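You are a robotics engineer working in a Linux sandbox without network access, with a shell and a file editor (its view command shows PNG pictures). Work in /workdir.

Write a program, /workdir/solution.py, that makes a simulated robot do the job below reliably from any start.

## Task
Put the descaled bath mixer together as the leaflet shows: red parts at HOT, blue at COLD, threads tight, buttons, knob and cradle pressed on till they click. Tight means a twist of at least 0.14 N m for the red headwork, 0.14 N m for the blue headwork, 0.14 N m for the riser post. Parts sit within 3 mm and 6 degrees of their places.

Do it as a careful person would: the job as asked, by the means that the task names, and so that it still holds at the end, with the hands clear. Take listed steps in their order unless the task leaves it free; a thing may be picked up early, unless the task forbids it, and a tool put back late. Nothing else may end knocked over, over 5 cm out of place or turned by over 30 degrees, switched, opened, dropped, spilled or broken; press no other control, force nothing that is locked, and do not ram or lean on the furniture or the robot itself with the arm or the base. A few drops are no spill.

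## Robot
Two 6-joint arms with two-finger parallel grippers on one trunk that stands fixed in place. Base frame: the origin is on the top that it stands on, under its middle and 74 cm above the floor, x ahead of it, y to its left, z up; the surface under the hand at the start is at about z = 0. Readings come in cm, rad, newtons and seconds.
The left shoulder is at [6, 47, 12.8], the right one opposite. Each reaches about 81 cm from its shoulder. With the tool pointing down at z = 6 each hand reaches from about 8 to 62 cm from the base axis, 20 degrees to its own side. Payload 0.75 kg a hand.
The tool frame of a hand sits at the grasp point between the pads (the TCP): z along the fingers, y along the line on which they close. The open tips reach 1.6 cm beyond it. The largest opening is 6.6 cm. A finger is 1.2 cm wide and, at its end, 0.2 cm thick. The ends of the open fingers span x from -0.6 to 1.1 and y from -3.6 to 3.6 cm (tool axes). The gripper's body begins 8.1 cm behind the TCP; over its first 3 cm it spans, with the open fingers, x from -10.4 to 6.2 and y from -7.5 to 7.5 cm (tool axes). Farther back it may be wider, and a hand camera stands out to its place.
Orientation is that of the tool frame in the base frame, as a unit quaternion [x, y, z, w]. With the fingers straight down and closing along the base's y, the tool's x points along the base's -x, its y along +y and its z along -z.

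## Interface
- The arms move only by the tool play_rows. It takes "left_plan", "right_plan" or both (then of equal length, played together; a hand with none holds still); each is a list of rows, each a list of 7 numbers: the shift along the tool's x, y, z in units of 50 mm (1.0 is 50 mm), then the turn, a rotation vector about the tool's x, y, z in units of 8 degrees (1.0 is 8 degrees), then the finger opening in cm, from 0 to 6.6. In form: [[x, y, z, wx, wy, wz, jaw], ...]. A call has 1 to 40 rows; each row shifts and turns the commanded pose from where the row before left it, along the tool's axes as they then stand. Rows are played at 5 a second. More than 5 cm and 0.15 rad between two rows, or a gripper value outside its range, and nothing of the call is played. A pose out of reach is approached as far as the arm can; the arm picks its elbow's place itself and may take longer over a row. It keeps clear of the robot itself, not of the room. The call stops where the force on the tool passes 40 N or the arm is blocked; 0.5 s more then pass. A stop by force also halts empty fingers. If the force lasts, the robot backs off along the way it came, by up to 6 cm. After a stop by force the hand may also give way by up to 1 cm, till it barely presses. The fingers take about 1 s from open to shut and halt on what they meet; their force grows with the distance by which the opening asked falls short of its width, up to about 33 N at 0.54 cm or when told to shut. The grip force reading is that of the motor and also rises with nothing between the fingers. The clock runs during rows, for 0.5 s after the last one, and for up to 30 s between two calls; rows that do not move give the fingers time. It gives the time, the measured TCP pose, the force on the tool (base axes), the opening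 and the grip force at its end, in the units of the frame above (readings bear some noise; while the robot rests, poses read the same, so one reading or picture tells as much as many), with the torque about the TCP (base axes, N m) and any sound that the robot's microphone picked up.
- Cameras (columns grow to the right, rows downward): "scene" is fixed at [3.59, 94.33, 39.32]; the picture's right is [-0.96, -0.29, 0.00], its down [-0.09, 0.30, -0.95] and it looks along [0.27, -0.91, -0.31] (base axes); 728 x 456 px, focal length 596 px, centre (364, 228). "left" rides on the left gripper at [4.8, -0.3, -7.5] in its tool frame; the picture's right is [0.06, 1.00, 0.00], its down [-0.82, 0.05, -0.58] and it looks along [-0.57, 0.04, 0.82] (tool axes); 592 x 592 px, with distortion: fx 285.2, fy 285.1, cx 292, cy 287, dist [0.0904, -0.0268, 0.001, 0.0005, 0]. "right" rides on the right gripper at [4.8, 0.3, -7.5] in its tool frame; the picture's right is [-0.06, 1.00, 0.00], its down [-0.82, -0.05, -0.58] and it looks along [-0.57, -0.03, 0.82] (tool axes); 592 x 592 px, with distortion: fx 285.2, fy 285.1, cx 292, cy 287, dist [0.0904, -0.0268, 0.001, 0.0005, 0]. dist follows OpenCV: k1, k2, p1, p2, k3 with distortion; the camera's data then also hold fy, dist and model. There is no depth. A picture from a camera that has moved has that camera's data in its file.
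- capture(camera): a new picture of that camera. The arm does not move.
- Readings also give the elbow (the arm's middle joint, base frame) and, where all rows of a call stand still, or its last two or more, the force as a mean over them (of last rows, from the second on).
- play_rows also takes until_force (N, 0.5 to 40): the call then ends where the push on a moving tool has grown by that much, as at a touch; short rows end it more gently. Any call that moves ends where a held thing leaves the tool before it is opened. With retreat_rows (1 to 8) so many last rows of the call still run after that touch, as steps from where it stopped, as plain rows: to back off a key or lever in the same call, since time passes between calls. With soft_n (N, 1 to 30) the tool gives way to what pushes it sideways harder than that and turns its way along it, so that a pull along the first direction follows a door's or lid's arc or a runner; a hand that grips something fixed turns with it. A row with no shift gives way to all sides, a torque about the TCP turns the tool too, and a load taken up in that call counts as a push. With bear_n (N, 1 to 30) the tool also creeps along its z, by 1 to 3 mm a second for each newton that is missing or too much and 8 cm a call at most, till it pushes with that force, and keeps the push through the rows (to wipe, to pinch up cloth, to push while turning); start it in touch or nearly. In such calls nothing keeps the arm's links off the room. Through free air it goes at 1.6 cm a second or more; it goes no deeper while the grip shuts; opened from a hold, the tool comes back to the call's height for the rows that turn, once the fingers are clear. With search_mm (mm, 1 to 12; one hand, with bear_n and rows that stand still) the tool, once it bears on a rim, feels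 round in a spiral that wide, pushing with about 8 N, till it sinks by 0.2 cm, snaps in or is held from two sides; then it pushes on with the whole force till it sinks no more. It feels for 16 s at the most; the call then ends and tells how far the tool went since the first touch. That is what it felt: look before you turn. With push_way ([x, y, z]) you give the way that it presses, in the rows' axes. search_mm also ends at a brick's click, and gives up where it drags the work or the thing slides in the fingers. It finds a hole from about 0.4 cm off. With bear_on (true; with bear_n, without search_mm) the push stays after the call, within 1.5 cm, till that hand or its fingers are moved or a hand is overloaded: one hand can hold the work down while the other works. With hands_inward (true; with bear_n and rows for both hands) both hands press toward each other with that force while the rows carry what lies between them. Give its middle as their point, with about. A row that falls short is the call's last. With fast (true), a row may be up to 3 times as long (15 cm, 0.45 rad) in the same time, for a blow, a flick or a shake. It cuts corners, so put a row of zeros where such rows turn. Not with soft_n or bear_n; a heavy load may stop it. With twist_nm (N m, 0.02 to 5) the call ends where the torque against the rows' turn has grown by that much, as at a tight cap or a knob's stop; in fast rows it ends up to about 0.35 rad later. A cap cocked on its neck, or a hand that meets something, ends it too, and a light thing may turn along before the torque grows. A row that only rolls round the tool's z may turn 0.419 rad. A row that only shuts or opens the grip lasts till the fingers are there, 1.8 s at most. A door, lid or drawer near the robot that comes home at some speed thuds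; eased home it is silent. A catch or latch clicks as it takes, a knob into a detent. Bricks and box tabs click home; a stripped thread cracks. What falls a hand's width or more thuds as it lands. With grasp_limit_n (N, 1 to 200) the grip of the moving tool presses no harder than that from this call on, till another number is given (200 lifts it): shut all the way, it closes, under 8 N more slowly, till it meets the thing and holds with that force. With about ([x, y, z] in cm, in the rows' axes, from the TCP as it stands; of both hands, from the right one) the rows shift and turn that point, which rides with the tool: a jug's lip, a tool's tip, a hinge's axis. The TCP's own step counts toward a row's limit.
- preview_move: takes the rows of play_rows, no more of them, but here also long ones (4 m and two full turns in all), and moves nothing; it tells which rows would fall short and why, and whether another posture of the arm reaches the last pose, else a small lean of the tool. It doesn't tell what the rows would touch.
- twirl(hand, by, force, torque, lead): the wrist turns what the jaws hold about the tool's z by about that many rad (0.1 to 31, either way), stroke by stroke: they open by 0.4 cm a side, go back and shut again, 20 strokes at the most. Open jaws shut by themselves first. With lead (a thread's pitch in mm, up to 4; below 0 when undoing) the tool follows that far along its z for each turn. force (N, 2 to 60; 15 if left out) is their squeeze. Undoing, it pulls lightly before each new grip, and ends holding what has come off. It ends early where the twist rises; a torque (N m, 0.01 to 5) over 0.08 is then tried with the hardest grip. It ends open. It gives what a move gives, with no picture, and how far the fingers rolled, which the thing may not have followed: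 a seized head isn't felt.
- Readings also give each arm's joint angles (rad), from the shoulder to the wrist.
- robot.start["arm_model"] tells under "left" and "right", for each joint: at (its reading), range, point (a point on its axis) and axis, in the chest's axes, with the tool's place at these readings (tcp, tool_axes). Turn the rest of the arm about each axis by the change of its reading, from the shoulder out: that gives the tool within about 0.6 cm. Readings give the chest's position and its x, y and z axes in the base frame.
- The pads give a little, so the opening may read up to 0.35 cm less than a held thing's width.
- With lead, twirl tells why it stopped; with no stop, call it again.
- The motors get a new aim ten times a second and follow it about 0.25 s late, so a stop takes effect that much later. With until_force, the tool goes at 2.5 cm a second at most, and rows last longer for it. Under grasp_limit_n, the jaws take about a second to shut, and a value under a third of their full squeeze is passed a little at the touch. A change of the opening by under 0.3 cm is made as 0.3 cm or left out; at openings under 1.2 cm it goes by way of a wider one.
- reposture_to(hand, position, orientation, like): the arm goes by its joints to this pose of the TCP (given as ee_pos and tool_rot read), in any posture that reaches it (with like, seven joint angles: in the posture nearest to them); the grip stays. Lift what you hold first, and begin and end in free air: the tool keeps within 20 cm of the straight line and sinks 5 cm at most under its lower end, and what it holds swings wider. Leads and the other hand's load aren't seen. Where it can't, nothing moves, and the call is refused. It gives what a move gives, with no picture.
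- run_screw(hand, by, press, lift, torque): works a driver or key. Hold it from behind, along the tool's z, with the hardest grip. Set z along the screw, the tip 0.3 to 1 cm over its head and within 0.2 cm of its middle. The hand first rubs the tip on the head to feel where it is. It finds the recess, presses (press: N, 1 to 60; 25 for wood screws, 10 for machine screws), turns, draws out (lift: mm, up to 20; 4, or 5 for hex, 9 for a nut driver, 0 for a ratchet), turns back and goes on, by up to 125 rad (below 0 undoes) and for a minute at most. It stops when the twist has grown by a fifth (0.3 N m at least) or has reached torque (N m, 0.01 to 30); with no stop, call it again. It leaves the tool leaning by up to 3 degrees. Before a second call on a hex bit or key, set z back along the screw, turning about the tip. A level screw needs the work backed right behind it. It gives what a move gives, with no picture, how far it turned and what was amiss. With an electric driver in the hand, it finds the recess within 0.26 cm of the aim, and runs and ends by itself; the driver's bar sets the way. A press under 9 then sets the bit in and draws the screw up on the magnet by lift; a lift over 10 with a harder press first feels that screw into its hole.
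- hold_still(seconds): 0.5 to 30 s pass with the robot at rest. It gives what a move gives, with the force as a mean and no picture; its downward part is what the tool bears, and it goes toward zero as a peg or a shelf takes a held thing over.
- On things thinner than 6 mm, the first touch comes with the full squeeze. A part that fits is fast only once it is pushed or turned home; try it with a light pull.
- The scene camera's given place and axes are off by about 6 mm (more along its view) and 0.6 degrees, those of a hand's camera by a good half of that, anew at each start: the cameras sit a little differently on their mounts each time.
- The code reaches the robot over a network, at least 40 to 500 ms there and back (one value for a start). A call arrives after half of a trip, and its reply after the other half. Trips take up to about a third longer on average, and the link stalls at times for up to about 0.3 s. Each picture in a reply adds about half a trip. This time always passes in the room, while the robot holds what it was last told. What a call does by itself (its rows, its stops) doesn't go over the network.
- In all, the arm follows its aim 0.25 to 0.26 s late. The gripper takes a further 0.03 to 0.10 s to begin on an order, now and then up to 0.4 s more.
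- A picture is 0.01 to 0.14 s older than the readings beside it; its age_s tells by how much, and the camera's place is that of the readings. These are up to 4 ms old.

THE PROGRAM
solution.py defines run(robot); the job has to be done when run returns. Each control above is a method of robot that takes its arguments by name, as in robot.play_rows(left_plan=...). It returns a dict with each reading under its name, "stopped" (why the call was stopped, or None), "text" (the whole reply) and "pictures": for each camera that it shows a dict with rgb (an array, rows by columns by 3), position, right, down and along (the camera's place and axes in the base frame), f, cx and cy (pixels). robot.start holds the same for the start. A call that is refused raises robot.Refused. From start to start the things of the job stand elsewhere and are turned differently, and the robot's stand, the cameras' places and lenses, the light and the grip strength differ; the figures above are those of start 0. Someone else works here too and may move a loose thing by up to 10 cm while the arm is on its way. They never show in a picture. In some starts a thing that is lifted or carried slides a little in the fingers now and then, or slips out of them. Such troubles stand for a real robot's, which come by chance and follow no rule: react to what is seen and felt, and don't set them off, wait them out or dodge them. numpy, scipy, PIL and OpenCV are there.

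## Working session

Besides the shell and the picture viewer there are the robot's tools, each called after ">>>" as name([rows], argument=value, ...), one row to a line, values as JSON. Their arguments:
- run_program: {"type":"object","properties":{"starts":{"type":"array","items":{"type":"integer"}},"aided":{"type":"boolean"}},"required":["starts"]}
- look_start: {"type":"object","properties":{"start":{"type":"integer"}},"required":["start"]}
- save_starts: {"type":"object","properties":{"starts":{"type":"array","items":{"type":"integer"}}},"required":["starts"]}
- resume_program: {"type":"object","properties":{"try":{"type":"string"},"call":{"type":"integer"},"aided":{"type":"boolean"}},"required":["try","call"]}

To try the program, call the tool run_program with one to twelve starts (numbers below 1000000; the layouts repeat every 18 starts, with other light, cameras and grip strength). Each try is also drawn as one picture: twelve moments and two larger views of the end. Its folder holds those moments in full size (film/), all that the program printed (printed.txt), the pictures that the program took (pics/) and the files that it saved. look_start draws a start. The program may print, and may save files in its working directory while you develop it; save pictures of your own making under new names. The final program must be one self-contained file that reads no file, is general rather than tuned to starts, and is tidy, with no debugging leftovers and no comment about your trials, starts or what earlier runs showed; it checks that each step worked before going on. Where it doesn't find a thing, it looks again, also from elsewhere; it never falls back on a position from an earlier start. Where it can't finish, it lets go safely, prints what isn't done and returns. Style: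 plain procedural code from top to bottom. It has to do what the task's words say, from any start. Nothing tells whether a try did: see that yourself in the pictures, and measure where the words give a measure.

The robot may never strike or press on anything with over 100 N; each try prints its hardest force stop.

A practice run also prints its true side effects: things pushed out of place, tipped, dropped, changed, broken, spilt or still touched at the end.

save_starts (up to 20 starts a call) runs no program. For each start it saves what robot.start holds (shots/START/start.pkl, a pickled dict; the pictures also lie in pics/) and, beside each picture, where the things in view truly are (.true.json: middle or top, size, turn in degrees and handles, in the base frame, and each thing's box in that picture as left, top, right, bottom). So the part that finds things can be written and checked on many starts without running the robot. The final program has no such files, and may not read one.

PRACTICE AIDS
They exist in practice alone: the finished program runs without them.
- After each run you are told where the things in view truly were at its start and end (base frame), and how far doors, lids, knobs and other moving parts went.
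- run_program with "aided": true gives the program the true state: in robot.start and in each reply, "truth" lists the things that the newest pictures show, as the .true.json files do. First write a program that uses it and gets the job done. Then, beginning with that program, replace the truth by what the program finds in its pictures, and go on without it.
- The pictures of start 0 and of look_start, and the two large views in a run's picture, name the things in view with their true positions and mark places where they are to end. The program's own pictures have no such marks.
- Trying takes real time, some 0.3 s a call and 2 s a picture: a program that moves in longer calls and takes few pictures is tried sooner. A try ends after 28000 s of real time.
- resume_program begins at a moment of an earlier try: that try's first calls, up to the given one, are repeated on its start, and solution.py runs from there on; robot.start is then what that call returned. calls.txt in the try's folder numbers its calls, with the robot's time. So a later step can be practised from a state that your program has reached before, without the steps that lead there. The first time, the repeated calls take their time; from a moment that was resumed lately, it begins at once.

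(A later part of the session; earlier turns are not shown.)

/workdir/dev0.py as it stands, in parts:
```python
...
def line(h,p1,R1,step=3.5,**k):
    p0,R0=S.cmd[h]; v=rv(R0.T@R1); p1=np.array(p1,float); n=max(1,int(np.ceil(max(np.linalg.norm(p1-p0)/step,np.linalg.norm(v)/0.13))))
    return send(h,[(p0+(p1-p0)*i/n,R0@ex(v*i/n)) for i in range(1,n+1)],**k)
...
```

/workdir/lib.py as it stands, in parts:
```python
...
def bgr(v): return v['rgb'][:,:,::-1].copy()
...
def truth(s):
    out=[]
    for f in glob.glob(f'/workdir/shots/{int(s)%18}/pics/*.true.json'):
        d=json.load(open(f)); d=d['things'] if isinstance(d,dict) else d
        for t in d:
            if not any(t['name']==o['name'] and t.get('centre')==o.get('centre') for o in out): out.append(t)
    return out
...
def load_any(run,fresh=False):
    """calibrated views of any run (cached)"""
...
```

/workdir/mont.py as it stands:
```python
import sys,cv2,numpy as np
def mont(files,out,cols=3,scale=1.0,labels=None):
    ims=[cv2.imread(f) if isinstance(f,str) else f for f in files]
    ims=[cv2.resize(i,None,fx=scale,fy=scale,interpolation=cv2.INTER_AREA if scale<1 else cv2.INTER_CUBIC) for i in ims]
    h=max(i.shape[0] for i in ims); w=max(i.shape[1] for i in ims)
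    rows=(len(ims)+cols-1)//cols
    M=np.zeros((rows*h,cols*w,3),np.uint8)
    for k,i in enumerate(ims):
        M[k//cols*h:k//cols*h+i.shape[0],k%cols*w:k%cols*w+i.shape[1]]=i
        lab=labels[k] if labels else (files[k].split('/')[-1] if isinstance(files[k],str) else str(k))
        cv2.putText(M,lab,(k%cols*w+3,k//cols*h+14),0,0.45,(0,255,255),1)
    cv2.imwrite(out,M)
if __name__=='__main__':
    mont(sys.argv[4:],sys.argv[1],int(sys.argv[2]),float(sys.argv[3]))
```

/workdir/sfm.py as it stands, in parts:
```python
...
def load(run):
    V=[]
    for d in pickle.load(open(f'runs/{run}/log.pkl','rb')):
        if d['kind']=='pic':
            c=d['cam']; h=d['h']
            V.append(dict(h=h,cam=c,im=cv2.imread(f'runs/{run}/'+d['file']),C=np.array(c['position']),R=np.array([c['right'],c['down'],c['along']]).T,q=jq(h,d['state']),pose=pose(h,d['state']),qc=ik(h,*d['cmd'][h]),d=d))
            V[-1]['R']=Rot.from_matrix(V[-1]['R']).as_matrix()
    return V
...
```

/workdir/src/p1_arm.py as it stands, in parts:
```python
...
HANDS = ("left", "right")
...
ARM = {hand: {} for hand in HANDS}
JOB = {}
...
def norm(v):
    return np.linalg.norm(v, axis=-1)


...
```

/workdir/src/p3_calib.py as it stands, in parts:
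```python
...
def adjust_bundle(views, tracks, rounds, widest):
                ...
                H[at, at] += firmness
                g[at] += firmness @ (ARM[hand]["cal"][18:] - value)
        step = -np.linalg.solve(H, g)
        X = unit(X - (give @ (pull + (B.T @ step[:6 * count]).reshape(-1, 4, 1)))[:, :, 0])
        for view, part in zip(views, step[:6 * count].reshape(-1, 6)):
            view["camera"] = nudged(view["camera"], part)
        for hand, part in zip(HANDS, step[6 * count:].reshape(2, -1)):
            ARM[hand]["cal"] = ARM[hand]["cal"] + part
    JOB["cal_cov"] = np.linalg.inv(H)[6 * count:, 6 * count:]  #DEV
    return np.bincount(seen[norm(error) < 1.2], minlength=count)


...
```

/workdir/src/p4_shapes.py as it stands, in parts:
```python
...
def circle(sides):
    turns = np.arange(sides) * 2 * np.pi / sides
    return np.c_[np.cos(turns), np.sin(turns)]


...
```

```bash
cd /workdir && cat src/p4_shapes.py && cat src/p5_fit.py
```

```text
# ---------------------------------------------------------------- shapes
# A shape is a mesh of small quads.  A profile runs from the bottom, up the outside and into the bore,
# as rows of radius, height and the stuff of the band that follows.

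BRASS, CHROME, RED, BLUE, WHITE, WOOD, BLACK, BORE = range(8)


def circle(sides):
    turns = np.arange(sides) * 2 * np.pi / sides
    return np.c_[np.cos(turns), np.sin(turns)]


def polygon(corners, step):
    return np.vstack([np.linspace(a, b, int(norm(b - a) / step + 0.993), endpoint=False)
                      for a, b in zip(corners, np.roll(corners, -1, 0))])


def lathe(profile, pose=ORIGIN, outline=circle(24), step=0.4):
    rows = np.array([(*row, 0)[:3] for row in profile], float)
    size = vec(norm(outline).max(), 1)
    counts = (norm(np.diff(rows[:, :2], axis=0) * size) / step + 0.993).astype(int)
    fine = np.vstack([np.linspace(a, b, n, endpoint=False) for a, b, n in zip(rows, rows[1:], counts)] + [rows[-1]])
    stuff = np.repeat(rows[:-1, 2], counts).astype(int)
    grid = carry(pose, np.dstack([fine[:, None, :1] * outline, np.repeat(fine[:, 1:2], len(outline), 1)]))
    beside = np.roll(grid, -1, 1)
    quads = np.stack([grid[:-1], beside[:-1], beside[1:], grid[1:]], 2).reshape(-1, 4, 3)
    faces = np.arange(len(quads)).reshape(len(stuff), -1)
    ends = np.vstack([np.stack(pair, 2).reshape(-1, 2, 3) for pair in ((grid[1:-1], beside[1:-1]), (grid[:-1], grid[1:]))])
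    sides = np.vstack([np.stack(pair, 2).reshape(-1, 2) for pair in ((faces[:-1], faces[1:]), (np.roll(faces, 1, 1), faces))])
    normals = unit(np.cross(quads[:, 2] - quads[:, 0], quads[:, 3] - quads[:, 1]))
    stuff = np.repeat(stuff, len(outline))
    bent = (normals[sides[:, 0]] * normals[sides[:, 1]]).sum(1) < 0.72
    return {"quads": quads, "normals": normals, "stuff": stuff, "ends": ends, "sides": sides,
            "crisp": bent & (stuff[sides[:, 0]] < BLACK) | (stuff[sides[:, 0]] != stuff[sides[:, 1]])}


def along(start, way):
    return vec(*start), swing(UP, unit(vec(*way)))


def tube(points, radius, sides=16):
    points = np.array(points, float)
    return [lathe([(radius, 0, CHROME), (radius, norm(b - a))], along(a, b - a), circle(sides))
            for a, b in zip(points, points[1:])]


def block(low, high, stuff, step):
    (x0, y0, z0), (x1, y1, z1) = low, high
    corners = np.array([(1, 1), (-1, 1), (-1, -1), (1, -1)]) * vec(x1 - x0, y1 - y0) / 2
    return lathe([(0, z0, stuff), (1, z0, stuff), (1, z1, stuff), (0, z1)], (vec(x0 + x1, y0 + y1, 0) / 2, EYE),
                 polygon(corners, step), 20 if stuff == WOOD else 2 * step)


def moved(shape, pose):
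    return dict(shape, quads=carry(pose, shape["quads"]), ends=carry(pose, shape["ends"]),
                normals=shape["normals"] @ pose[1].T)


def joined(*shapes):
    firsts = np.cumsum([0] + [len(shape["quads"]) for shape in shapes])
    whole = {key: np.concatenate([shape[key] for shape in shapes]) for key in ("quads", "normals", "stuff", "ends", "crisp")}
    whole["sides"] = np.vstack([shape["sides"] + first for shape, first in zip(shapes, firsts)])
    whole["centres"] = whole["quads"].mean(1)
    return whole


def copies(shapes, count):
    return [moved(shape, (np.zeros(3), rot_z(2 * np.pi * k / count))) for k in range(count) for shape in shapes]


def jumper_shape():
    return joined(lathe([(0, 0, BLACK), (0.88, 0, BLACK), (0.88, 0.3, BRASS), (0.9, 0.5, BRASS), (0.3, 0.5, BRASS),
                         (0.3, 2.88, BRASS), (0.2, 3.0, BRASS), (0, 3.0)]))


def piston_shape():
    return joined(lathe([(0, 0, BRASS), (0.68, 0, BRASS), (0.8, 0.13, BRASS), (0.8, 0.43, BLACK), (0.8, 0.78, BRASS),
                         (0.8, 2.42, BLACK), (0.8, 2.77, BRASS), (0.8, 3.07, BRASS), (0.68, 3.2, BRASS), (0, 3.2)]))


def headwork_shape(colour):
    return joined(
        lathe([(0.38, 0.5, BORE), (0.38, 0, BRASS), (0.92, 0, BRASS), (1.0, 0.8)]),
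        lathe([(0.6, 0.8, BRASS), (1.5, 0.8, BRASS), (1.5, 2.0, BRASS), (0.6, 2.0)], (np.zeros(3), rot_z(np.pi / 2)),
              polygon(circle(6), 0.3)),
        lathe([(0.88, 2.0, BRASS), (0.92, 2.2, colour), (0.92, 3.12, colour), (0.4, 3.12, BRASS), (0.4, 6.72, BRASS),
               (0.3, 6.8, BRASS), (0, 6.8)]))


def shroud_shape():
    return joined(lathe([(1.0, 2.7, BORE), (1.85, 1.3, BORE), (1.9, 0, CHROME), (2.06, 0, CHROME), (1.97, 0.9, CHROME),
                         (1.9, 1.7, CHROME), (1.54, 2.46, CHROME), (1.0, 3.1, CHROME), (0.48, 3.1, BLACK), (0.48, 2.8, BLACK),
                         (0, 2.8)]))


def handle_shape():
    spoke = lathe([(0.34, 0.9, CHROME), (0.32, 1.78, CHROME), (0.52, 2.3, CHROME), (0.55, 2.5, CHROME), (0.28, 2.8, CHROME),
                   (0, 2.8)], along((0, 0, 1.2), (1, 0, 0)), circle(12))
    hub = lathe([(0, 0.5, BLACK), (0.44, 0.5, BLACK), (0.44, 0, CHROME), (0.95, 0, CHROME), (1.08, 1.6, CHROME),
                 (0.96, 2.0, CHROME), (0.44, 2.0, BLACK), (0.44, 1.5, BLACK), (0, 1.5)])
    return joined(hub, *copies([spoke], 4))


def button_shape(colour):
    return joined(lathe([(0, 0.5, BORE), (0.42, 0.5, BORE), (0.42, 0, CHROME), (1.04, 0, CHROME), (1.04, 0.44, colour),
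                         (1.05, 1.1, colour), (0.92, 1.4, colour), (0, 1.4)]))


def knob_shape():
    return joined(lathe([(0, 0.8, BORE), (0.35, 0.8, BORE), (0.35, 0, WHITE), (1.0, 0, WHITE), (1.07, 1.72, WHITE),
                         (0.82, 2.2, WHITE), (0, 2.2)]))


def riser_shape():
    return joined(lathe([(0, 0.9, BORE), (1.3, 0.9, BORE), (1.3, 0, CHROME), (1.78, 0, CHROME), (1.78, 1.2, CHROME),
                         (1.6, 1.45, CHROME), (1.32, 2.2, CHROME), (0.7, 3.2, CHROME), (0.7, 8.4, CHROME), (0.9, 8.85, CHROME),
                         (0.9, 9.5, CHROME), (0.4, 9.5, BRASS), (0.4, 10.6, BRASS), (0.3, 10.7, BRASS), (0, 10.7)]))


def cradle_shape():
    prong = [(0, 1.8), (0.95, 1.85), (1.48, 2.3), (1.48, 3.55), (2.02, 4.47)]
    forks = [piece for side in (-1, 1) for piece in tube([(3.8, side * y, z) for y, z in prong], 0.28, 10)]
    hub = lathe([(0.42, 0.5, BORE), (0.42, 0, CHROME), (0.9, 0, CHROME), (0.9, 1.78, CHROME), (0.7, 2.0, CHROME), (0, 2.0)])
    return joined(hub, *copies(forks + [block((0.6, -0.42, 1.7), (3.6, 0.42, 2.0), CHROME, 0.3)], 2))


def handset_shape():
    """The grip lies along x, and the head hangs at its -x end."""
    grip = lathe([(0.63, -7.6, CHROME), (0.63, -5.7, CHROME), (1.12, -5.7, CHROME), (1.28, -5.3, CHROME), (1.1, -4.95, WHITE),
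                  (1.1, 5.9, CHROME), (1.28, 6.25, CHROME), (1.12, 6.64, CHROME), (0.8, 6.64, BRASS), (0.8, 8.15, BRASS),
                  (0, 8.15)], along((0, 0, 0), (1, 0, 0)))
    head = lathe([(0, -3.4, CHROME), (2.5, -3.4, CHROME), (2.62, -2.95, CHROME), (1.23, -2.25, CHROME), (0.68, -1.5, CHROME),
                  (0.63, -1.1)], (vec(-9.1, 0, 0), EYE))
    return joined(grip, head, *tube([(-7.6, 0, 0), (-8.65, 0, -0.15), (-9.1, 0, -1.1)], 0.63))


def mixer_shape():
    """COLD is at +x and the spout points to -y."""
    port = lathe([(2.6, 2, CHROME), (2.6, 2.35, CHROME), (1.35, 3.15, CHROME), (1.35, 4.15, CHROME), (2.05, 5.7, CHROME),
                  (2.05, 8.47, CHROME), (1.06, 8.47, BORE), (1.06, 6, BORE), (0, 6)], (vec(9, 0, 0), EYE))
    centre = lathe([(1.2, 4.2, CHROME), (1.96, 4.8, CHROME), (1.96, 8.27, CHROME), (1.23, 8.27, BRASS), (1.23, 9.08, BRASS),
                    (0.94, 9.08, BORE), (0.94, 7, BORE), (0, 7)])
    pin = lathe([(0.8, 7, CHROME), (0.8, 8.1, CHROME), (0.29, 8.1, BRASS), (0.29, 9.2, BRASS), (0, 9.2)],
                (vec(0, -5.6, 0), EYE), circle(16))
    spout = tube([(0, -1.8, 5.7), (0, -6.7, 6.3), (0, -8.1, 6.0), (0, -8.85, 4.55)], 1.05)
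    board = block((-13.5, -7.68, 0), (13.5, 5.3, 2), WOOD, 1)
    return joined(centre, pin, board, *spout, *copies([port] + tube([(2, 0, 5.74), (7, 0, 5.74)], 1.1), 2))


# ---------------------------------------------------------------- fitting shapes to pictures

FINGER_EDGES = (((0.83, 0.15, 1.6), (1.57, 1.66, -2.0), 14), ((-0.16, 0, 1.6), (-2.31, 0.58, -4.5), 20),
                ((0.83, 0, 1.6), (-0.16, 0, 1.6), 6))
FINGER_HULLS = (((0.83, 0, 1.6), (-0.16, 0, 1.6), (0.83, 0.15, 1.6), (2.1, 0.57, -4.4), (2.1, 2.66, -4.4),
                 (-3.2, 0.8, -7), (-3.2, 2.7, -7)),
                ((2.1, 0.57, -4.4), (2.1, 2.7, -4.4), (3.1, 0.7, -5.3), (3.1, 2.7, -5.3), (2.8, 0.7, -7.5), (2.8, 2.9, -7.5),
                 (-3.2, 0.8, -7), (-3.2, 2.9, -7), (-3.2, 0.3, -8.1), (-3.2, 2.9, -8.1)))


def on_finger(points, side, opening):
    return (np.array(points, float) + vec(0, opening / 2, 0)) * vec(1, side, 1)


def clear_pixels(view):
    """Where the picture shows the room, not the hand's own fingers."""
    if "clear" not in view:
        hidden = np.uint8(~ARM[view["hand"]]["inside"])
        for hull in FINGER_HULLS:
            for side in (-1, 1):
                pixels = project(view, local(camera_mount(view["hand"]), on_finger(hull, side, view["jaw"])))[0]
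                cv2.fillConvexPoly(hidden, cv2.convexHull(np.int32(pixels.round())), 1)
        view["clear"] = cv2.dilate(hidden, np.ones((5, 5), np.uint8)) == 0
    return view["clear"]


def pick(image, pixels):
    """The image's values at these pixels; zero outside it."""
    x, y = np.moveaxis(np.int32(pixels + 0.5), -1, 0)
    inside = (x >= 0) & (y >= 0) & (x < image.shape[1]) & (y < image.shape[0])
    values = image[y * inside, x * inside]
    values[~inside] = 0
    return values


def draw(view, shape, pose):
    """For each pixel, one more than the number of the quad seen there; and which quads face the camera."""
    seen = chain(inverse(view["camera"]), pose)
    pixels, depth = project(view, carry(seen, shape["quads"]))
    sightlines = shape["centres"] - inverse(seen)[0]
    front = (sightlines * shape["normals"]).sum(1) < 0
    order = np.flatnonzero(front & (shape["stuff"] != WOOD) & (depth.min(1) > 1))
    order = order[np.argsort(-depth[order].mean(1))]
    image = np.zeros(view["rgb"].shape[:2], np.uint16)
    for number, corners in zip(order.tolist(), np.int32(pixels[order] * 16)):
        cv2.fillConvexPoly(image, corners, number + 1, shift=4)
    return image, front, np.r_[1e3, depth.mean(1)]


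def outline_points(view, shape, pose):
    """The shape's visible edges: their numbers, middles in the picture, normals there and lengths."""
    image, front, depths = draw(view, shape, pose)
    one, two = front[shape["sides"]].T
    edges = np.flatnonzero((one != two) | (shape["crisp"] & one))
    ends, depth = project(view, local(view["camera"], carry(pose, shape["ends"][edges])))
    middle, way = ends.mean(1), ends[:, 1] - ends[:, 0]
    across = unit(way[:, ::-1] * vec(1, -1))
    cover = np.max([depths[pick(image, middle + k * across)] for k in (-1, 0, 1)], 0)
    good = (depth.min(1) > 2) & (depth.mean(1) < cover + 0.3) & (norm(way) > 0.7)
    for k in (-2, 2):
        good &= pick(clear_pixels(view), middle + k * across)
    return edges[good], middle[good], across[good], norm(way)[good]


def edge_peaks(rgb, middles, across, reach):
    """Searches across each edge; gives the offsets of the steps in colour there, and how clear they are."""
    offsets = np.arange(-reach - 1, reach + 1.1, 0.5)
    beside = across[:, ::-1] * vec(1, -1)
    lines = [middles[:, None] + offsets[:, None] * across[:, None] + k * beside[:, None] for k in (-1.5, 0, 1.5)]
    lines = [cv2.remap(rgb, np.float32(line), None, cv2.INTER_CUBIC).astype(np.float32) for line in lines]
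    mean = cv2.blur(sum(lines) / 3, (3, 1))
    step = norm(mean[:, 2:] - mean[:, :-2]) - norm(lines[2] - lines[0])[:, 1:-1] / 6
    step /= 5 + 0.06 * mean[:, 1:-1].mean(2)
    left, mid, right = step[:, :-2], step[:, 1:-1], step[:, 2:]
    clear = np.where((mid > left) & (mid >= right) & (mid > 0), mid ** 2 / (1 + mid ** 2), 0)
    where = offsets[2:-2] + 0.25 * (right - left) / np.maximum(2 * mid - left - right, 1e-6)
    best = np.argsort(-clear, 1)[:, :3 + int(reach / 2)]
    return np.take_along_axis(where, best, 1), np.take_along_axis(clear, best, 1)


def pixel_slopes(view, points, across):
    """How fast points move across their edges in the picture as they move in the base frame."""
    C, R = view["camera"]
    p = local(view["camera"], points)
    slopes = np.c_[across, -(across * p[:, :2]).sum(1) / p[:, 2]] / p[:, 2:]
    return ARM[view["hand"]]["f"] * slopes @ R.T


def weigh_peaks(where, clear, expected, width):
    """For each edge: how far its peaks lie from where it is expected, and how much to trust that."""
    miss = where - expected[:, None]
    share = clear * np.exp(-0.5 * (miss / width[:, None]) ** 2)
    total = share.sum(1)
    return (share * miss).sum(1) / (total + 1e-9), total / (total + 0.25)


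def fit(shape, pose, views, spread, reaches=(0.3, 0.12), prior=None, shake=0.04):
    """Moves a shape onto the edges in the pictures.

    spread is how far (shift, turn) it may well lie from the prior pose, reaches how far each pass searches,
    shake how far each picture may be off by itself.  Gives the pose, the share of its edges that were found,
    and the pose's covariance.
    """
    prior = pose if prior is None else prior
    firmness = np.diag(np.array(spread, float) ** -2) if np.ndim(spread) == 1 else np.linalg.inv(spread)
    for reach in reaches:
        found = []
        for view in views:
            edges, middles, across, lengths = outline_points(view, shape, pose)
            if len(edges) < 8:
                continue
            points = carry(pose, shape["ends"][edges].mean(1))
            slopes = pixel_slopes(view, points, across)
            scale = norm(slopes)
            peaks = edge_peaks(view["rgb"], middles, across, int(np.clip(1.6 * reach * np.median(scale), 3, 30)))
            found.append((np.c_[slopes, np.cross(points - pose[0], slopes)], scale, np.minimum(lengths, 8) / 8, *peaks))
        if not found:
            return pose, 0.0, np.linalg.inv(firmness)
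        step, own = np.zeros(6), np.zeros((len(found), 3))
        for shrink in np.geomspace(0.7, 0.25, 7):
            H, g, hit, keep = firmness.copy(), firmness @ (gap(prior, pose) - step), 0, []
            for (J, scale, size, where, clear), shift in zip(found, own):
                width = np.maximum(shrink * reach * scale, 0.7)
                miss, trust = weigh_peaks(where, clear, J @ step + J[:, :3] @ shift, width)
                weighted = J.T * size * trust / (0.5 * width.mean()) ** 2
                Hv, gv = weighted @ J, weighted @ (miss + J[:, :3] @ shift)
                give = np.linalg.inv(Hv[:3, :3] + EYE / shake ** 2)
                H += Hv - Hv[:, :3] @ give @ Hv[:3]
                g += gv - Hv[:, :3] @ give @ gv[:3]
                hit += size @ trust
                keep.append((give, Hv[:3], gv[:3]))
            change = np.linalg.solve(H, g)
            step += change
            own = [give @ (gv - Hv @ change) for give, Hv, gv in keep]
        pose = nudged(pose, step)
    return pose, hit / sum(item[2].sum() for item in found), np.linalg.inv(H)


def sight_fingers(hand, views):
    """Finds where the camera sits on its hand from the outline of the open fingers."""
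    arm = ARM[hand]
    rgb = np.maximum(np.median([view["rgb"] for view in views], 0), 60).astype(np.uint8)
    ends = np.vstack([np.stack([line[1:-2], line[2:-1]], 1) for line in (np.linspace(a, b, n + 3) for a, b, n in FINGER_EDGES)])
    ends = np.vstack([on_finger(ends, side, views[0]["jaw"]) for side in (-1, 1)])
    value, firmness = arm["cal"][18:], np.diag(CAL_SPREAD[18:] ** -2)
    for reach in (20, 10, 5, 3):
        view = {"hand": hand, "camera": nudged(arm["mount"], value)}
        pixels = project(view, local(view["camera"], ends))[0]
        across = unit((pixels[:, 1] - pixels[:, 0])[:, ::-1] * vec(1, -1))
        where, clear = edge_peaks(rgb, pixels.mean(1), across, reach)
        clear *= (clear > 0.6) & pick(arm["inside"], pixels.mean(1))[:, None]
        slopes = -pixel_slopes(view, ends.mean(1), across)
        J, step = np.c_[slopes, np.cross(ends.mean(1) - view["camera"][0], slopes)], np.zeros(6)
        for width in np.geomspace(0.6 * reach, 0.25 * reach, 4):
            miss, trust = weigh_peaks(where, clear, J @ step, np.full(len(J), width))
            H = J.T * trust @ J / (0.7 * width) ** 2
            step += np.linalg.solve(H + firmness, J.T @ (trust * miss) / (0.7 * width) ** 2 - firmness @ (value + step))
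        value = value + step
    if trust.mean() > 0.35:
        arm["mount_seen"] = value, H + firmness
    dbg("fingers", hand, value[:3], np.degrees(value[3:]), trust.mean())  #DEV
```

```bash
cd /workdir && cat build.py devhook.py lib.py && cat m_survey.py src/m_survey.py 2>/dev/null
```

```text
"""build.py [main.py]  -> dev solution.py ; build.py final -> clean solution.py"""
import sys,glob,re
src=''.join(open(f).read() for f in sorted(glob.glob('/workdir/src/p*.py')))
if sys.argv[1:]==['final']:
    out=''.join(l for l in src.splitlines(True) if not l.rstrip().endswith('#DEV'))
else:
    main=open(sys.argv[1]).read() if len(sys.argv)>1 else ''
    out=("import os,sys\nos.environ['OMP_NUM_THREADS']=os.environ['OPENBLAS_NUM_THREADS']='1'\nsys.path.insert(0,'/workdir')\nfrom devhook import *\n"+src+'\ncv2.setNumThreads(1)\n'+main+
         "\n_run=run\ndef run(robot):\n    try: _run(Wrap(robot))\n    finally: dbg('END wall',round(time.time()-T0),'cpu',round(time.process_time()))\n")
compile(out,'solution.py','exec'); open('/workdir/solution.py','w').write(out); print('built',len(out.splitlines()),'lines')
"""dev: wraps the robot so that every call and reply is recorded; dbg() goes to dbg.txt"""
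import pickle,time,os,cv2,numpy as np
T0=time.time(); REC=[]; LAST={'t':0.0,'n':0,'truth':None}
def dbg(*a,level=1):
    with np.printoptions(precision=2,suppress=True,linewidth=220):
        s=' '.join(('%.3g'%x if isinstance(x,(float,np.floating)) else str(x)) for x in a)
    with open('dbg.txt','a') as f: f.write(('  ' if level>1 else '')+'[%d %.0fs] '%(LAST['n'],LAST['t'])+s+'\n')
def keep(name,k,r):
    d={a:b for a,b in r.items() if a!='pictures'}; d['pictures']={}
    for c,p in r.get('pictures',{}).items():
        f='im%04d_%s.png'%(LAST['n'],c[0]); cv2.imwrite(f,p['rgb'][:,:,::-1]); d['pictures'][c]=dict({a:b for a,b in p.items() if a!='rgb'},file=f)
    LAST['t']=r.get('time',LAST['t']); LAST['truth']=r.get('truth',LAST['truth'])
    with open('rec.pkl','ab') as f: pickle.dump((LAST['n'],name,k,d,time.time()-T0),f)
def stash(kind,**k):
    with open('stash.pkl','ab') as f: pickle.dump((LAST['n'],kind,k),f)
class Wrap:
    def __init__(s,robot): s.r=robot; s.start=robot.start; s.Refused=robot.Refused; keep('start',{},robot.start)
    def __getattr__(s,name):
        def f(**k):
            r=getattr(s.r,name)(**k); LAST['n']+=1; keep(name,k,r); return r
        return f
"""dev: load the src modules into one namespace, plus helpers for old recordings"""
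import os
os.environ.setdefault('OMP_NUM_THREADS','1'); os.environ.setdefault('OPENBLAS_NUM_THREADS','1')
import glob,pickle,sys,time
def dbg(*a,**k): pass
for _f in sorted(glob.glob('/workdir/src/p*.py')): exec(compile(open(_f).read(),_f,'exec'))
np.set_printoptions(precision=2,suppress=True,linewidth=170); cv2.setNumThreads(1)
from mont import mont
deg=np.degrees; rad=np.radians
if 'clear_pixels' not in globals():
    def clear_pixels(v):
        m=ARM[v['hand']]['inside'].astype(np.uint8)
        cv2.fillPoly(m,[np.array([[0,235],[205,205],[205,250],[60,592],[0,592]]),np.array([[592,235],[378,205],[378,250],[510,592],[592,592]])],0); return m>0
def load_old(run):
    st=pickle.load(open(f'/workdir/shots/{run.split("start")[1]}/start.pkl','rb')); read_arm_model(st)
    for h in HANDS: read_camera(h,st); ARM[h].pop('mount_seen',None)
    V=[]; prev={}
    for d in pickle.load(open(f'/workdir/runs/{run}/log.pkl','rb')):
        h=d['h']
        if d['kind']=='play':
            q=solve(h,read_pose(h,d))
            if h in prev: ARM[h]['play']=np.clip(ARM[h]['play']+(q-prev[h])/0.004,-1,1)
            prev[h]=q
        else:
            pic=dict(d['cam'],rgb=cv2.imread(f'/workdir/runs/{run}/'+d['file'])[:,:,::-1].copy())
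            v=make_view(h,pic,6.6); v['thing']=d.get('thing'); v['truth']=d.get('truth'); v['name']=run[4:]+' '+d['file'][2:5]; V.append(v)
    return V
def load_cal(run):
    V=load_old(run); cal,cams=pickle.load(open(f'/workdir/runs/{run}/cal.pkl','rb'))
    for h in HANDS: ARM[h]['cal']=cal[h]
    for v,c in zip(V,cams): v['camera']=c
    return V
def records(run):
    out=[]
    with open(f'/workdir/runs/{run}/rec.pkl','rb') as f:
        while True:
            try: out.append(pickle.load(f))
            except EOFError: return out
def stashes(run):
    out=[]
    with open(f'/workdir/runs/{run}/stash.pkl','rb') as f:
        while True:
            try: out.append(pickle.load(f))
            except EOFError: return out
def with_rgb(run,d):
    d=dict(d,pictures={c:dict(p,rgb=cv2.imread(f'/workdir/runs/{run}/'+p['file'])[:,:,::-1].copy()) for c,p in d['pictures'].items()}); return d
def boot(run):
    R=records(run); st=with_rgb(run,R[0][3]); read_arm_model(st)
    for h in HANDS: ARM[h].pop('mount_seen',None); ARM[h].pop('q',None); read_camera(h,st)
    return R
def load_views(run,tags=None):
    R={r[0]:r for r in boot(run)}; V=[]
    for n,kind,k in stashes(run):
        if kind=='view' and (tags is None or k['tag'] in tags):
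            h=k['hand']; ARM[h]['play']=k['play']; v=make_view(h,with_rgb(run,R[n][3])['pictures'][h],k['jaw'])
            v.update(tag=k['tag'],n=n,name=run[4:]+' %d'%n,meta=k); V.append(v)
    return V
def bgr(v): return v['rgb'][:,:,::-1].copy()
import json
def truth(s):
    out=[]
    for f in glob.glob(f'/workdir/shots/{int(s)%18}/pics/*.true.json'):
        d=json.load(open(f)); d=d['things'] if isinstance(d,dict) else d
        for t in d:
            if not any(t['name']==o['name'] and t.get('centre')==o.get('centre') for o in out): out.append(t)
    return out
def overlay(v,shape,pose,out=400,pad=1.25,col=(0,255,0),more=()):
    u=project(v,local(v['camera'],carry(pose,shape['centres'])))[0]; c=(u.min(0)+u.max(0))/2; h=min(np.ptp(u,axis=0).max()*pad/2+4,330); s=out/2/h
    M=np.array([[s,0,out/2-s*c[0]],[0,s,out/2-s*c[1]]]); im=cv2.warpAffine(bgr(v),M,(out,out),flags=cv2.INTER_CUBIC)
    for sh,po,cl in [(shape,pose,col)]*any(col)+list(more):
        e,m,a,l=outline_points(v,sh,po)
        for p in m@M[:,:2].T+M[:,2]: cv2.circle(im,tuple(np.int32(p*16).tolist()),14,cl,-1,cv2.LINE_AA,4)
    return im

def load_any(run,fresh=False):
    """calibrated views of any run (cached)"""
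    old=int(run[:3])<7
    V=load_old(run) if old else load_views(run,['survey'])
    f=f'/workdir/runs/{run}/cal2.pkl'
    if fresh or not os.path.exists(f):
        calibrate(V); pickle.dump(({h:ARM[h]['cal'] for h in HANDS},[v['camera'] for v in V]),open(f,'wb'))
    cal,cams=pickle.load(open(f,'rb'))
    for h in HANDS: ARM[h]['cal']=cal[h]
    for v,c in zip(V,cams): v['camera']=c
    return V
def run(robot):
    begin(robot)
    park={h:solve(h,(vec(20,np.sign(ARM[h]['shoulder'][1])*44,24),DOWN)) for h in HANDS}
    def go(h,q,**k): follow(h,joint_line(h,ARM[h]['q'],q),**k)
    def shot(h,tag):
        v=look(h); stash('view',tag=tag,hand=h,q=v['q'],play=v['play'],jaw=v['jaw'],other=dict(q=ARM['left']['q'],jaw=ARM['left']['opening']))
    go('right',park['right'])
    for h in HANDS:
        for p in survey_poses(h): go(h,solve(h,p)); shot(h,'survey')
        go(h,park[h])
    if abs(robot.start['left_ee_pos'][0]-31.33)<0.3:
        for h in HANDS:
            go(h,solve(h,(vec(15,np.sign(ARM[h]['shoulder'][1])*14,12),rot_y(0.3)@DOWN)))
            for j in (6.6,4.0,2.0,0.6,0):
                set_jaw(h,j); dbg('jaw',j,ARM[h]['opening']); shot(h,'jaw')
            set_jaw(h,6.6); go(h,park[h])
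        for cam,yaw,lean in ((vec(27,-10,24),rad(90),rad(55)),(vec(27,-7,16),rad(90),rad(65))):
            go('right',solve('right',camera_at('right',cam,yaw,lean)))
            for y,j in ((0,6.6),(90,6.6),(90,1.0),(45,1.0),(-90,1.0)):
                go('left',solve('left',(vec(27,17,18),rot_z(rad(y))@DOWN)),jaw=j); shot('right','grip')
        h='left'; rng=np.random.default_rng(0); base=(vec(33,12,18),DOWN)
        go('right',park['right'])
        for k in range(8):
            tgt=shifted(base,rng.normal(0,1.5,3)); q=joints_for(h,tgt)
            for it in range(3):
                follow(h,[q],rest=0 if k%2 else 1); dbg('fine',k,it,10*(tool(h)[0]-tgt[0]))
rad=np.radians
```

```bash
cd /workdir && cat > t_leaf.py <<'E'
from lib import *
im=cv2.imread('runs/003_start0/pics/018_right.png')
j=json.load(open('runs/003_start0/pics/018_right.json')); print(j)
K=np.array([[j['f'],0,j['cx']],[0,j.get('fy',j['f']),j['cy']],[0,0,1]])
pts=np.array([(183,78),(402,105),(390,209),(176,186)],np.float32)
und=cv2.undistort(im,K,np.array(j['dist']))
p=cv2.undistortPoints(pts[:,None],K,np.array(j['dist']),P=K)[:,0]
S=30
dst=np.array([(13.5,-7.68),(-13.5,-7.68),(-13.5,5.3),(13.5,5.3)])
D=np.float32(np.c_[(18-dst[:,0])*S,(12+dst[:,1])*S])
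H=cv2.getPerspectiveTransform(np.float32(p),D)
out=cv2.warpPerspective(und,H,(36*S,22*S),flags=cv2.INTER_CUBIC)
for x in range(-16,17,2):
    cv2.line(out,((18-x)*S,0),((18-x)*S,12),(0,0,255),1); cv2.putText(out,str(x),((18-x)*S-8,26),0,0.4,(0,0,255))
cv2.imwrite('v/a.png',out)
E
python3 t_leaf.py
```

```text
{'position': [39.23, -13.64, 19.77], 'right': [0.0583, 0.9979, 0.0314], 'down': [0.5649, -0.0589, 0.8231], 'along': [0.8232, -0.0304, -0.567], 'f': 285.2, 'cx': 292.0, 'cy': 287.0, 'fy': 285.1, 'dist': [0.0904, -0.0268, 0.001, 0.0005, 0], 'model': 'radial', 'age_s': 0.105}
```

View /workdir/v/a.png

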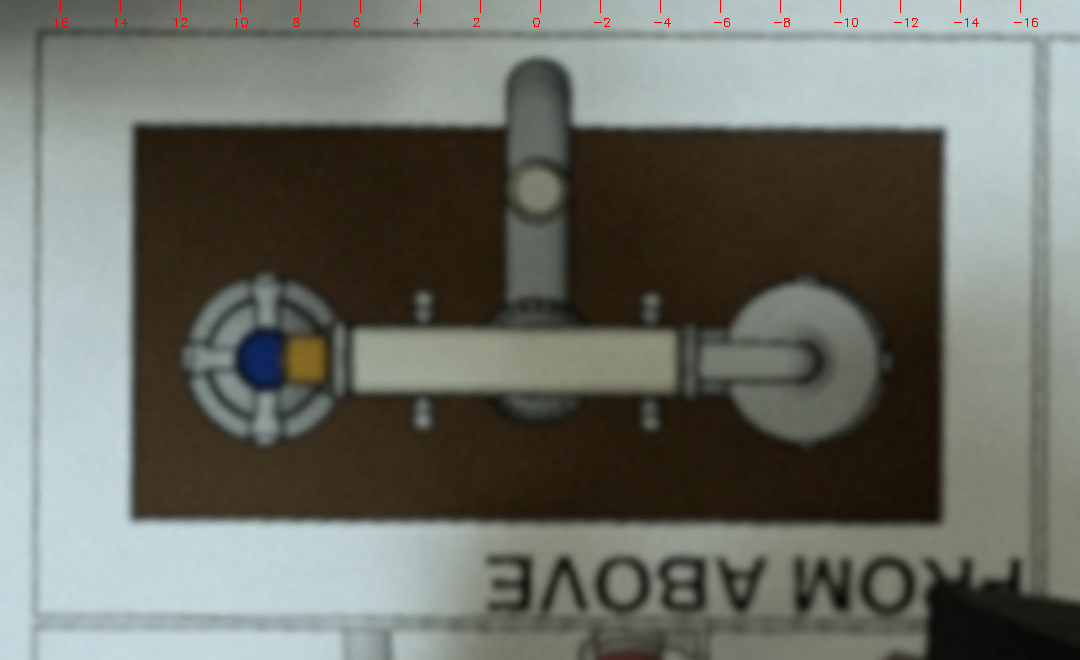

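```bash
cd /workdir && cat mont.py | head -30 && cat > t_v.py <<'E'
from lib import *
ims=[]
for s,ks in ((0,(2,6,11)),(3,(2,6,11)),(9,(2,6,11))):
    V=load_any('007_start%d'%s)
    for k in ks: ims.append(bgr(V[k])[:420])
cv2.imwrite('v/a.png',np.vstack([np.hstack(ims[i:i+3]) for i in (0,3,6)]))
E
python3 t_v.py; sed -n 1,45p refine.py
```

```text
import sys,cv2,numpy as np
def mont(files,out,cols=3,scale=1.0,labels=None):
    ims=[cv2.imread(f) if isinstance(f,str) else f for f in files]
    ims=[cv2.resize(i,None,fx=scale,fy=scale,interpolation=cv2.INTER_AREA if scale<1 else cv2.INTER_CUBIC) for i in ims]
    h=max(i.shape[0] for i in ims); w=max(i.shape[1] for i in ims)
    rows=(len(ims)+cols-1)//cols
    M=np.zeros((rows*h,cols*w,3),np.uint8)
    for k,i in enumerate(ims):
        M[k//cols*h:k//cols*h+i.shape[0],k%cols*w:k%cols*w+i.shape[1]]=i
        lab=labels[k] if labels else (files[k].split('/')[-1] if isinstance(files[k],str) else str(k))
        cv2.putText(M,lab,(k%cols*w+3,k//cols*h+14),0,0.45,(0,255,255),1)
    cv2.imwrite(out,M)
if __name__=='__main__':
    mont(sys.argv[4:],sys.argv[1],int(sys.argv[2]),float(sys.argv[3]))
"""refine.py name : fits the float literals of name_shape() to the calibrated close views"""
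from lib import *
import lib,re,copy
SRC=open('src/p4_shapes.py').read()
KEY=dict(jumper='jumper',piston='piston',headwork='headwork',shroud='shroud',handle='cross handle',button='button',knob='knob',riser='riser',cradle='cradle',handset='shower handset',mixer='body')
def source(name):
    a=SRC.index('def %s_shape'%name); b=SRC.find('\n\n\n',a); return SRC[a:b if b>0 else None]
def guesses(name,t,shape):
    P=vec(*t['centre']); q=shape['quads'].reshape(-1,3); c=(q.min(0)+q.max(0))/2; tilt=rad(t['tilt']); out=[]
    if name=='handset': Rs=[rot_z(rad(t['yaw']))@rot_y(-tilt)]
    elif t['tilt']<2: Rs=[rot_z(rad(t['yaw']))]
    else: Rs=[rot_z(a)@rot_y(tilt)@rot_z(b) for a in np.arange(0,6.28,0.26) for b in {'handle':(0,.4,.8,1.2),'headwork':(0,)}.get(name,(0,))]
    return [(P-R@c,R) for R in Rs]
def near(V,P,dmax,n=14):
    c=[]
    for v in V:
        u=project(v,local(v['camera'],P))[0]
        if (pick(clear_pixels(v),u[None])[0] or dmax>30) and norm(P-v['camera'][0])<dmax: c.append((norm(P-v['camera'][0]),v))
    return [v for _,v in sorted(c,key=lambda a:a[0])[:n]]
def instances(name,shape):
    f=f'inst_{name}.pkl'; old=pickle.load(open(f,'rb')) if os.path.exists(f) else {}; out=[]
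    for run in (['005_start0','005_start2','005_start11'] if name=='mixer' else ['006_start1','006_start14']):
        V=load_any(run); arms={h+run:copy.deepcopy(ARM[h]) for h in HANDS}
        for v in V: clear_pixels(v); v['hand']+=run
        ARM.update(arms)
        for t in truth(run.split('start')[1]):
            if KEY[name] in t['name']:
                W=near(V,vec(*t['centre']),*{'mixer':(31,24),'handset':(27,14)}.get(name,(21,14))); key=(run,tuple(t['centre']))
                if key not in old:
                    G=guesses(name,t,shape)
                    r=[fit(shape,g,W[:4],[.3]*3+[.15]*3,(0.5,0.25,0.12)) for g in G]; old[key]=max(r,key=lambda a:a[1])[0]
                out.append(dict(views=W,pose=old[key],key=key,t=t))
    return out
if __name__=='__main__':
    name=sys.argv[1]; src=source(name); lits=[m for m in re.finditer(r'(?<![\w.])\d+\.\d+',src)]
    p0=np.array([float(m.group()) for m in lits]); p=p0.copy()
    def text(p,fmt='%r'):
        s=src
        for m,x in list(zip(lits,p))[::-1]: s=s[:m.start()]+fmt%float(x)+s[m.end():]
        return s
    def make(p):
        ns=dict(vars(lib)); exec(text(p),ns); return ns[name+'_shape'](*([RED] if name in('headwork','button') else []))
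    shape=make(p); I=instances(name,shape); sig=float(sys.argv[3]) if len(sys.argv)>3 else 0.1
    for reach in eval(sys.argv[2]) if len(sys.argv)>2 else (0.25,0.2,0.15,0.1,0.1):
        mid=shape['ends'].mean(1); Dp=[]
```

View /workdir/v/a.png

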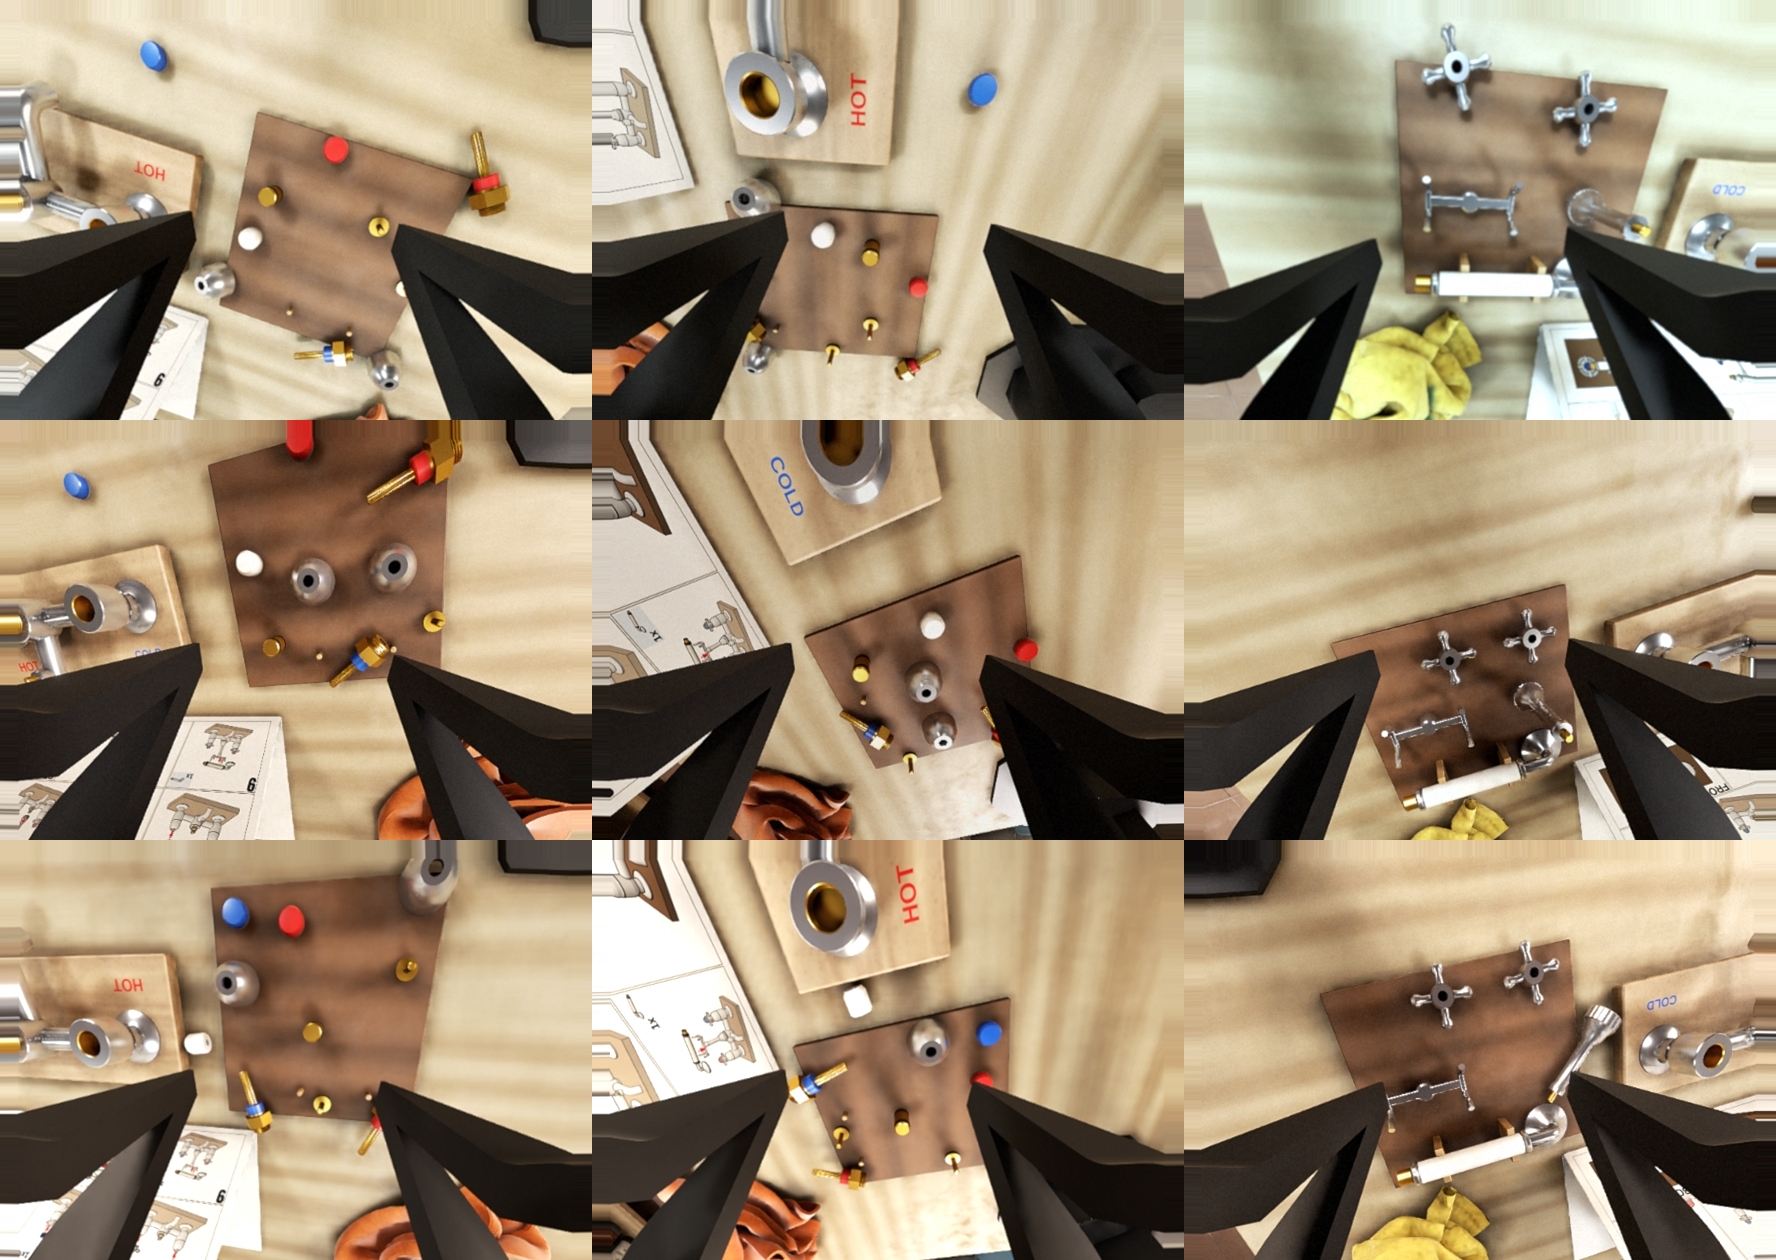

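```bash
cd /workdir && cat > t_t.py <<'E'
from lib import *
for t in truth(0): print({k:v for k,v in t.items() if k not in('box',)})
print()
for s in range(18):
    T=truth(s); o=[]
    for t in T:
        if any(k in t['name'] for k in ('body','leaflet','mat','handset')): o.append('%s %s %d'%(t['name'].split()[-1][:7],np.round(t['centre']).astype(int).tolist(),t.get('yaw',0)))
    print(s,' | '.join(sorted(set(o))))
E
python3 t_t.py | cut -c1-230
```

```text
{'name': 'bath mixer body', 'centre': [33.8, 4.1, 4.6], 'size': [27.0, 15.2, 9.2], 'yaw': -94.0, 'tilt': 0, 'foot_top_z': [0.0, 9.3]}
{'name': 'washer jumper', 'centre': [31.7, 36.3, 2.3], 'size': [1.8, 1.8, 3.0], 'yaw': -176.0, 'tilt': 0, 'foot_top_z': [0.8, 3.8]}
{'name': 'bell shroud', 'centre': [47.2, 42.3, 2.0], 'size': [4.1, 4.1, 3.1], 'yaw': -56.0, 'tilt': 13, 'foot_top_z': [-0.1, 4.1]}
{'name': 'washer jumper', 'centre': [36.9, 40.8, 2.3], 'size': [1.8, 1.8, 3.0], 'yaw': -4.0, 'tilt': 0, 'foot_top_z': [0.8, 3.8]}
{'name': 'bell shroud', 'centre': [42.0, 20.7, 2.2], 'size': [4.1, 4.1, 3.1], 'yaw': 9.0, 'tilt': 21, 'foot_top_z': [-0.2, 4.5]}
{'name': 'diverter piston', 'centre': [31.2, 25.8, 2.4], 'size': [1.6, 1.6, 3.2], 'yaw': -102.0, 'tilt': 0, 'foot_top_z': [0.8, 4.0]}
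{'name': 'cross handle', 'centre': [23.8, -20.8, 1.8], 'size': [5.6, 5.6, 2.0], 'yaw': -172.0, 'tilt': 0, 'foot_top_z': [0.8, 2.8]}
{'name': 'cross handle', 'centre': [21.1, -31.8, 1.8], 'size': [5.6, 5.6, 2.0], 'yaw': -76.0, 'tilt': 0, 'foot_top_z': [0.8, 2.8]}
{'name': 'shower handset', 'centre': [39.0, -26.5, 3.4], 'size': [19.9, 5.2, 4.7], 'yaw': -94.0, 'tilt': 6, 'foot_top_z': [0.8, 6.0]}
{'name': 'red headwork', 'centre': [25.4, 43.2, 1.1], 'size': [2.6, 3.0, 6.8], 'yaw': 128.0, 'tilt': 98, 'foot_top_z': [-1.3, 3.5]}
{'name': 'red index button', 'centre': [26.2, 30.5, 1.5], 'size': [2.1, 2.1, 1.4], 'yaw': 33.0, 'tilt': 0, 'foot_top_z': [0.8, 2.2]}
{'name': 'blue headwork', 'centre': [47.1, 34.9, 2.1], 'size': [2.6, 3.0, 6.8], 'yaw': -26.0, 'tilt': 90, 'foot_top_z': [0.8, 3.4]}
{'name': 'blue index button', 'centre': [22.2, 12.6, 0.7], 'size': [2.1, 2.1, 1.4], 'yaw': -145.0, 'tilt': 0, 'foot_top_z': [0.0, 1.4]}
{'name': 'diverter knob', 'centre': [35.9, 24.3, 1.9], 'size': [2.1, 2.1, 2.2], 'yaw': 179.0, 'tilt': 0, 'foot_top_z': [0.8, 3.0]}
{'name': 'riser post', 'centre': [32.0, -19.4, 6.2], 'size': [3.6, 3.6, 10.7], 'yaw': -94.0, 'tilt': 0, 'foot_top_z': [0.8, 11.5]}
{'name': 'handset cradle', 'centre': [31.2, -30.9, 3.1], 'size': [8.2, 4.5, 4.6], 'yaw': -94.0, 'tilt': 0, 'foot_top_z': [0.8, 5.4]}

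0 body [34, 4, 5] -94 | cradle [31, -31, 3] -94 | handset [39, -26, 3] -94
1 body [31, 2, 5] -80 | cradle [38, -32, 3] -79 | handset [44, -26, 3] -79
2 body [28, -1, 5] 117 | cradle [40, -36, 3] -76 | handset [46, -30, 3] -76
3 body [35, 2, 5] 105 | cradle [41, -34, 3] -79 | handset [48, -27, 3] -79
4 body [33, 2, 5] -76 | cradle [42, -32, 3] -76 | handset [48, -25, 3] -76
5 body [33, 1, 5] -95 | cradle [30, -34, 3] -95 | handset [38, -30, 3] -95
6 body [25, 1, 5] -165 | cradle [30, -38, 3] -90 | handset [38, -33, 3] -90
7 body [36, -3, 5] -82 | cradle [40, -39, 3] -87 | handset [47, -34, 3] -87
8 body [28, 4, 5] -16 | cradle [27, -29, 3] -100 | handset [35, -25, 3] -100
9 body [30, 2, 5] -85 | cradle [34, -33, 3] -85 | handset [40, -28, 3] -85
10 body [31, 4, 5] -76 | cradle [38, -32, 3] -83 | handset [45, -26, 3] -83
11 body [26, 1, 5] -90 | cradle [28, -34, 3] -96 | handset [36, -30, 3] -96 | leaflet [54, -8, 13] -94
12 body [30, -4, 5] -173 | cradle [39, -38, 3] -81 | handset [46, -32, 3] -81
13 body [33, 4, 5] -76 | cradle [41, -32, 3] -80 | handset [48, -26, 3] -80
14 body [30, -5, 5] 9 | cradle [38, -34, 3] -82 | handset [44, -28, 3] -82
15 body [36, -3, 5] -96 | cradle [32, -39, 3] -96 | handset [40, -35, 3] -96
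16 body [32, -1, 5] -127 | cradle [43, -33, 3] -78 | handset [49, -27, 3] -78
17 body [38, 4, 5] -87 | cradle [39, -34, 3] -89 | handset [47, -28, 3] -89
```

```bash
cd /workdir && python3 - <<'E'
import re
s=open('src/p3_calib.py').read()
s=s.replace("""    JOB["cal_cov"] = np.linalg.inv(H)[6 * count:, 6 * count:]  #DEV
""","""    sure = (np.bincount(which, norm(error) < 1.2) >= 3) & (X[:, 3] > 0.3)
    JOB["cloud"] = middle + size * X[sure, :3] / X[sure, 3:]
""")
open('src/p3_calib.py','w').write(s)
s=open('lib.py').read()
s=s.replace("cal2.pkl","cal3.pkl").replace("[v['camera'] for v in V]),open(f,'wb'))","[v['camera'] for v in V],JOB['cloud']),open(f,'wb'))").replace("    cal,cams=pickle.load(open(f,'rb'))\n    for h in HANDS: ARM[h]['cal']=cal[h]\n    for v,c in zip(V,cams): v['camera']=c\n    return V\n","    cal,cams,JOB['cloud']=pickle.load(open(f,'rb'))\n    for h in HANDS: ARM[h]['cal']=cal[h]\n    for v,c in zip(V,cams): v['camera']=c\n    return V\n")
open('lib.py','w').write(s)
E
cat > t_cloud.py <<'E'
from lib import *
ims=[]
for s in (0,1,2,3,5,7,9,11):
    V=load_any('007_start%d'%s); P=JOB['cloud']; im=np.zeros((440,440,3),np.uint8)
    for x,y,z in P:
        c=cv2.applyColorMap(np.uint8([[np.clip(z*50+80,0,255)]]),cv2.COLORMAP_JET)[0,0].tolist()
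        cv2.circle(im,(int(220-3*y),int(240-3*x)),1,c,-1); cv2.circle(im,(int(5*x),int(420-5*z)),0,(255,255,255),-1)
    cv2.line(im,(0,420),(20,420),(0,0,255)); ims.append(im); print(s,len(P),(abs(P[:,2])<1.5).sum())
mont(ims,'v/a.png',4)
E
python3 t_cloud.py
```

```text
0 260 25
1 181 28
2 246 66
3 222 36
5 259 45
7 300 37
9 192 41
11 208 30
```

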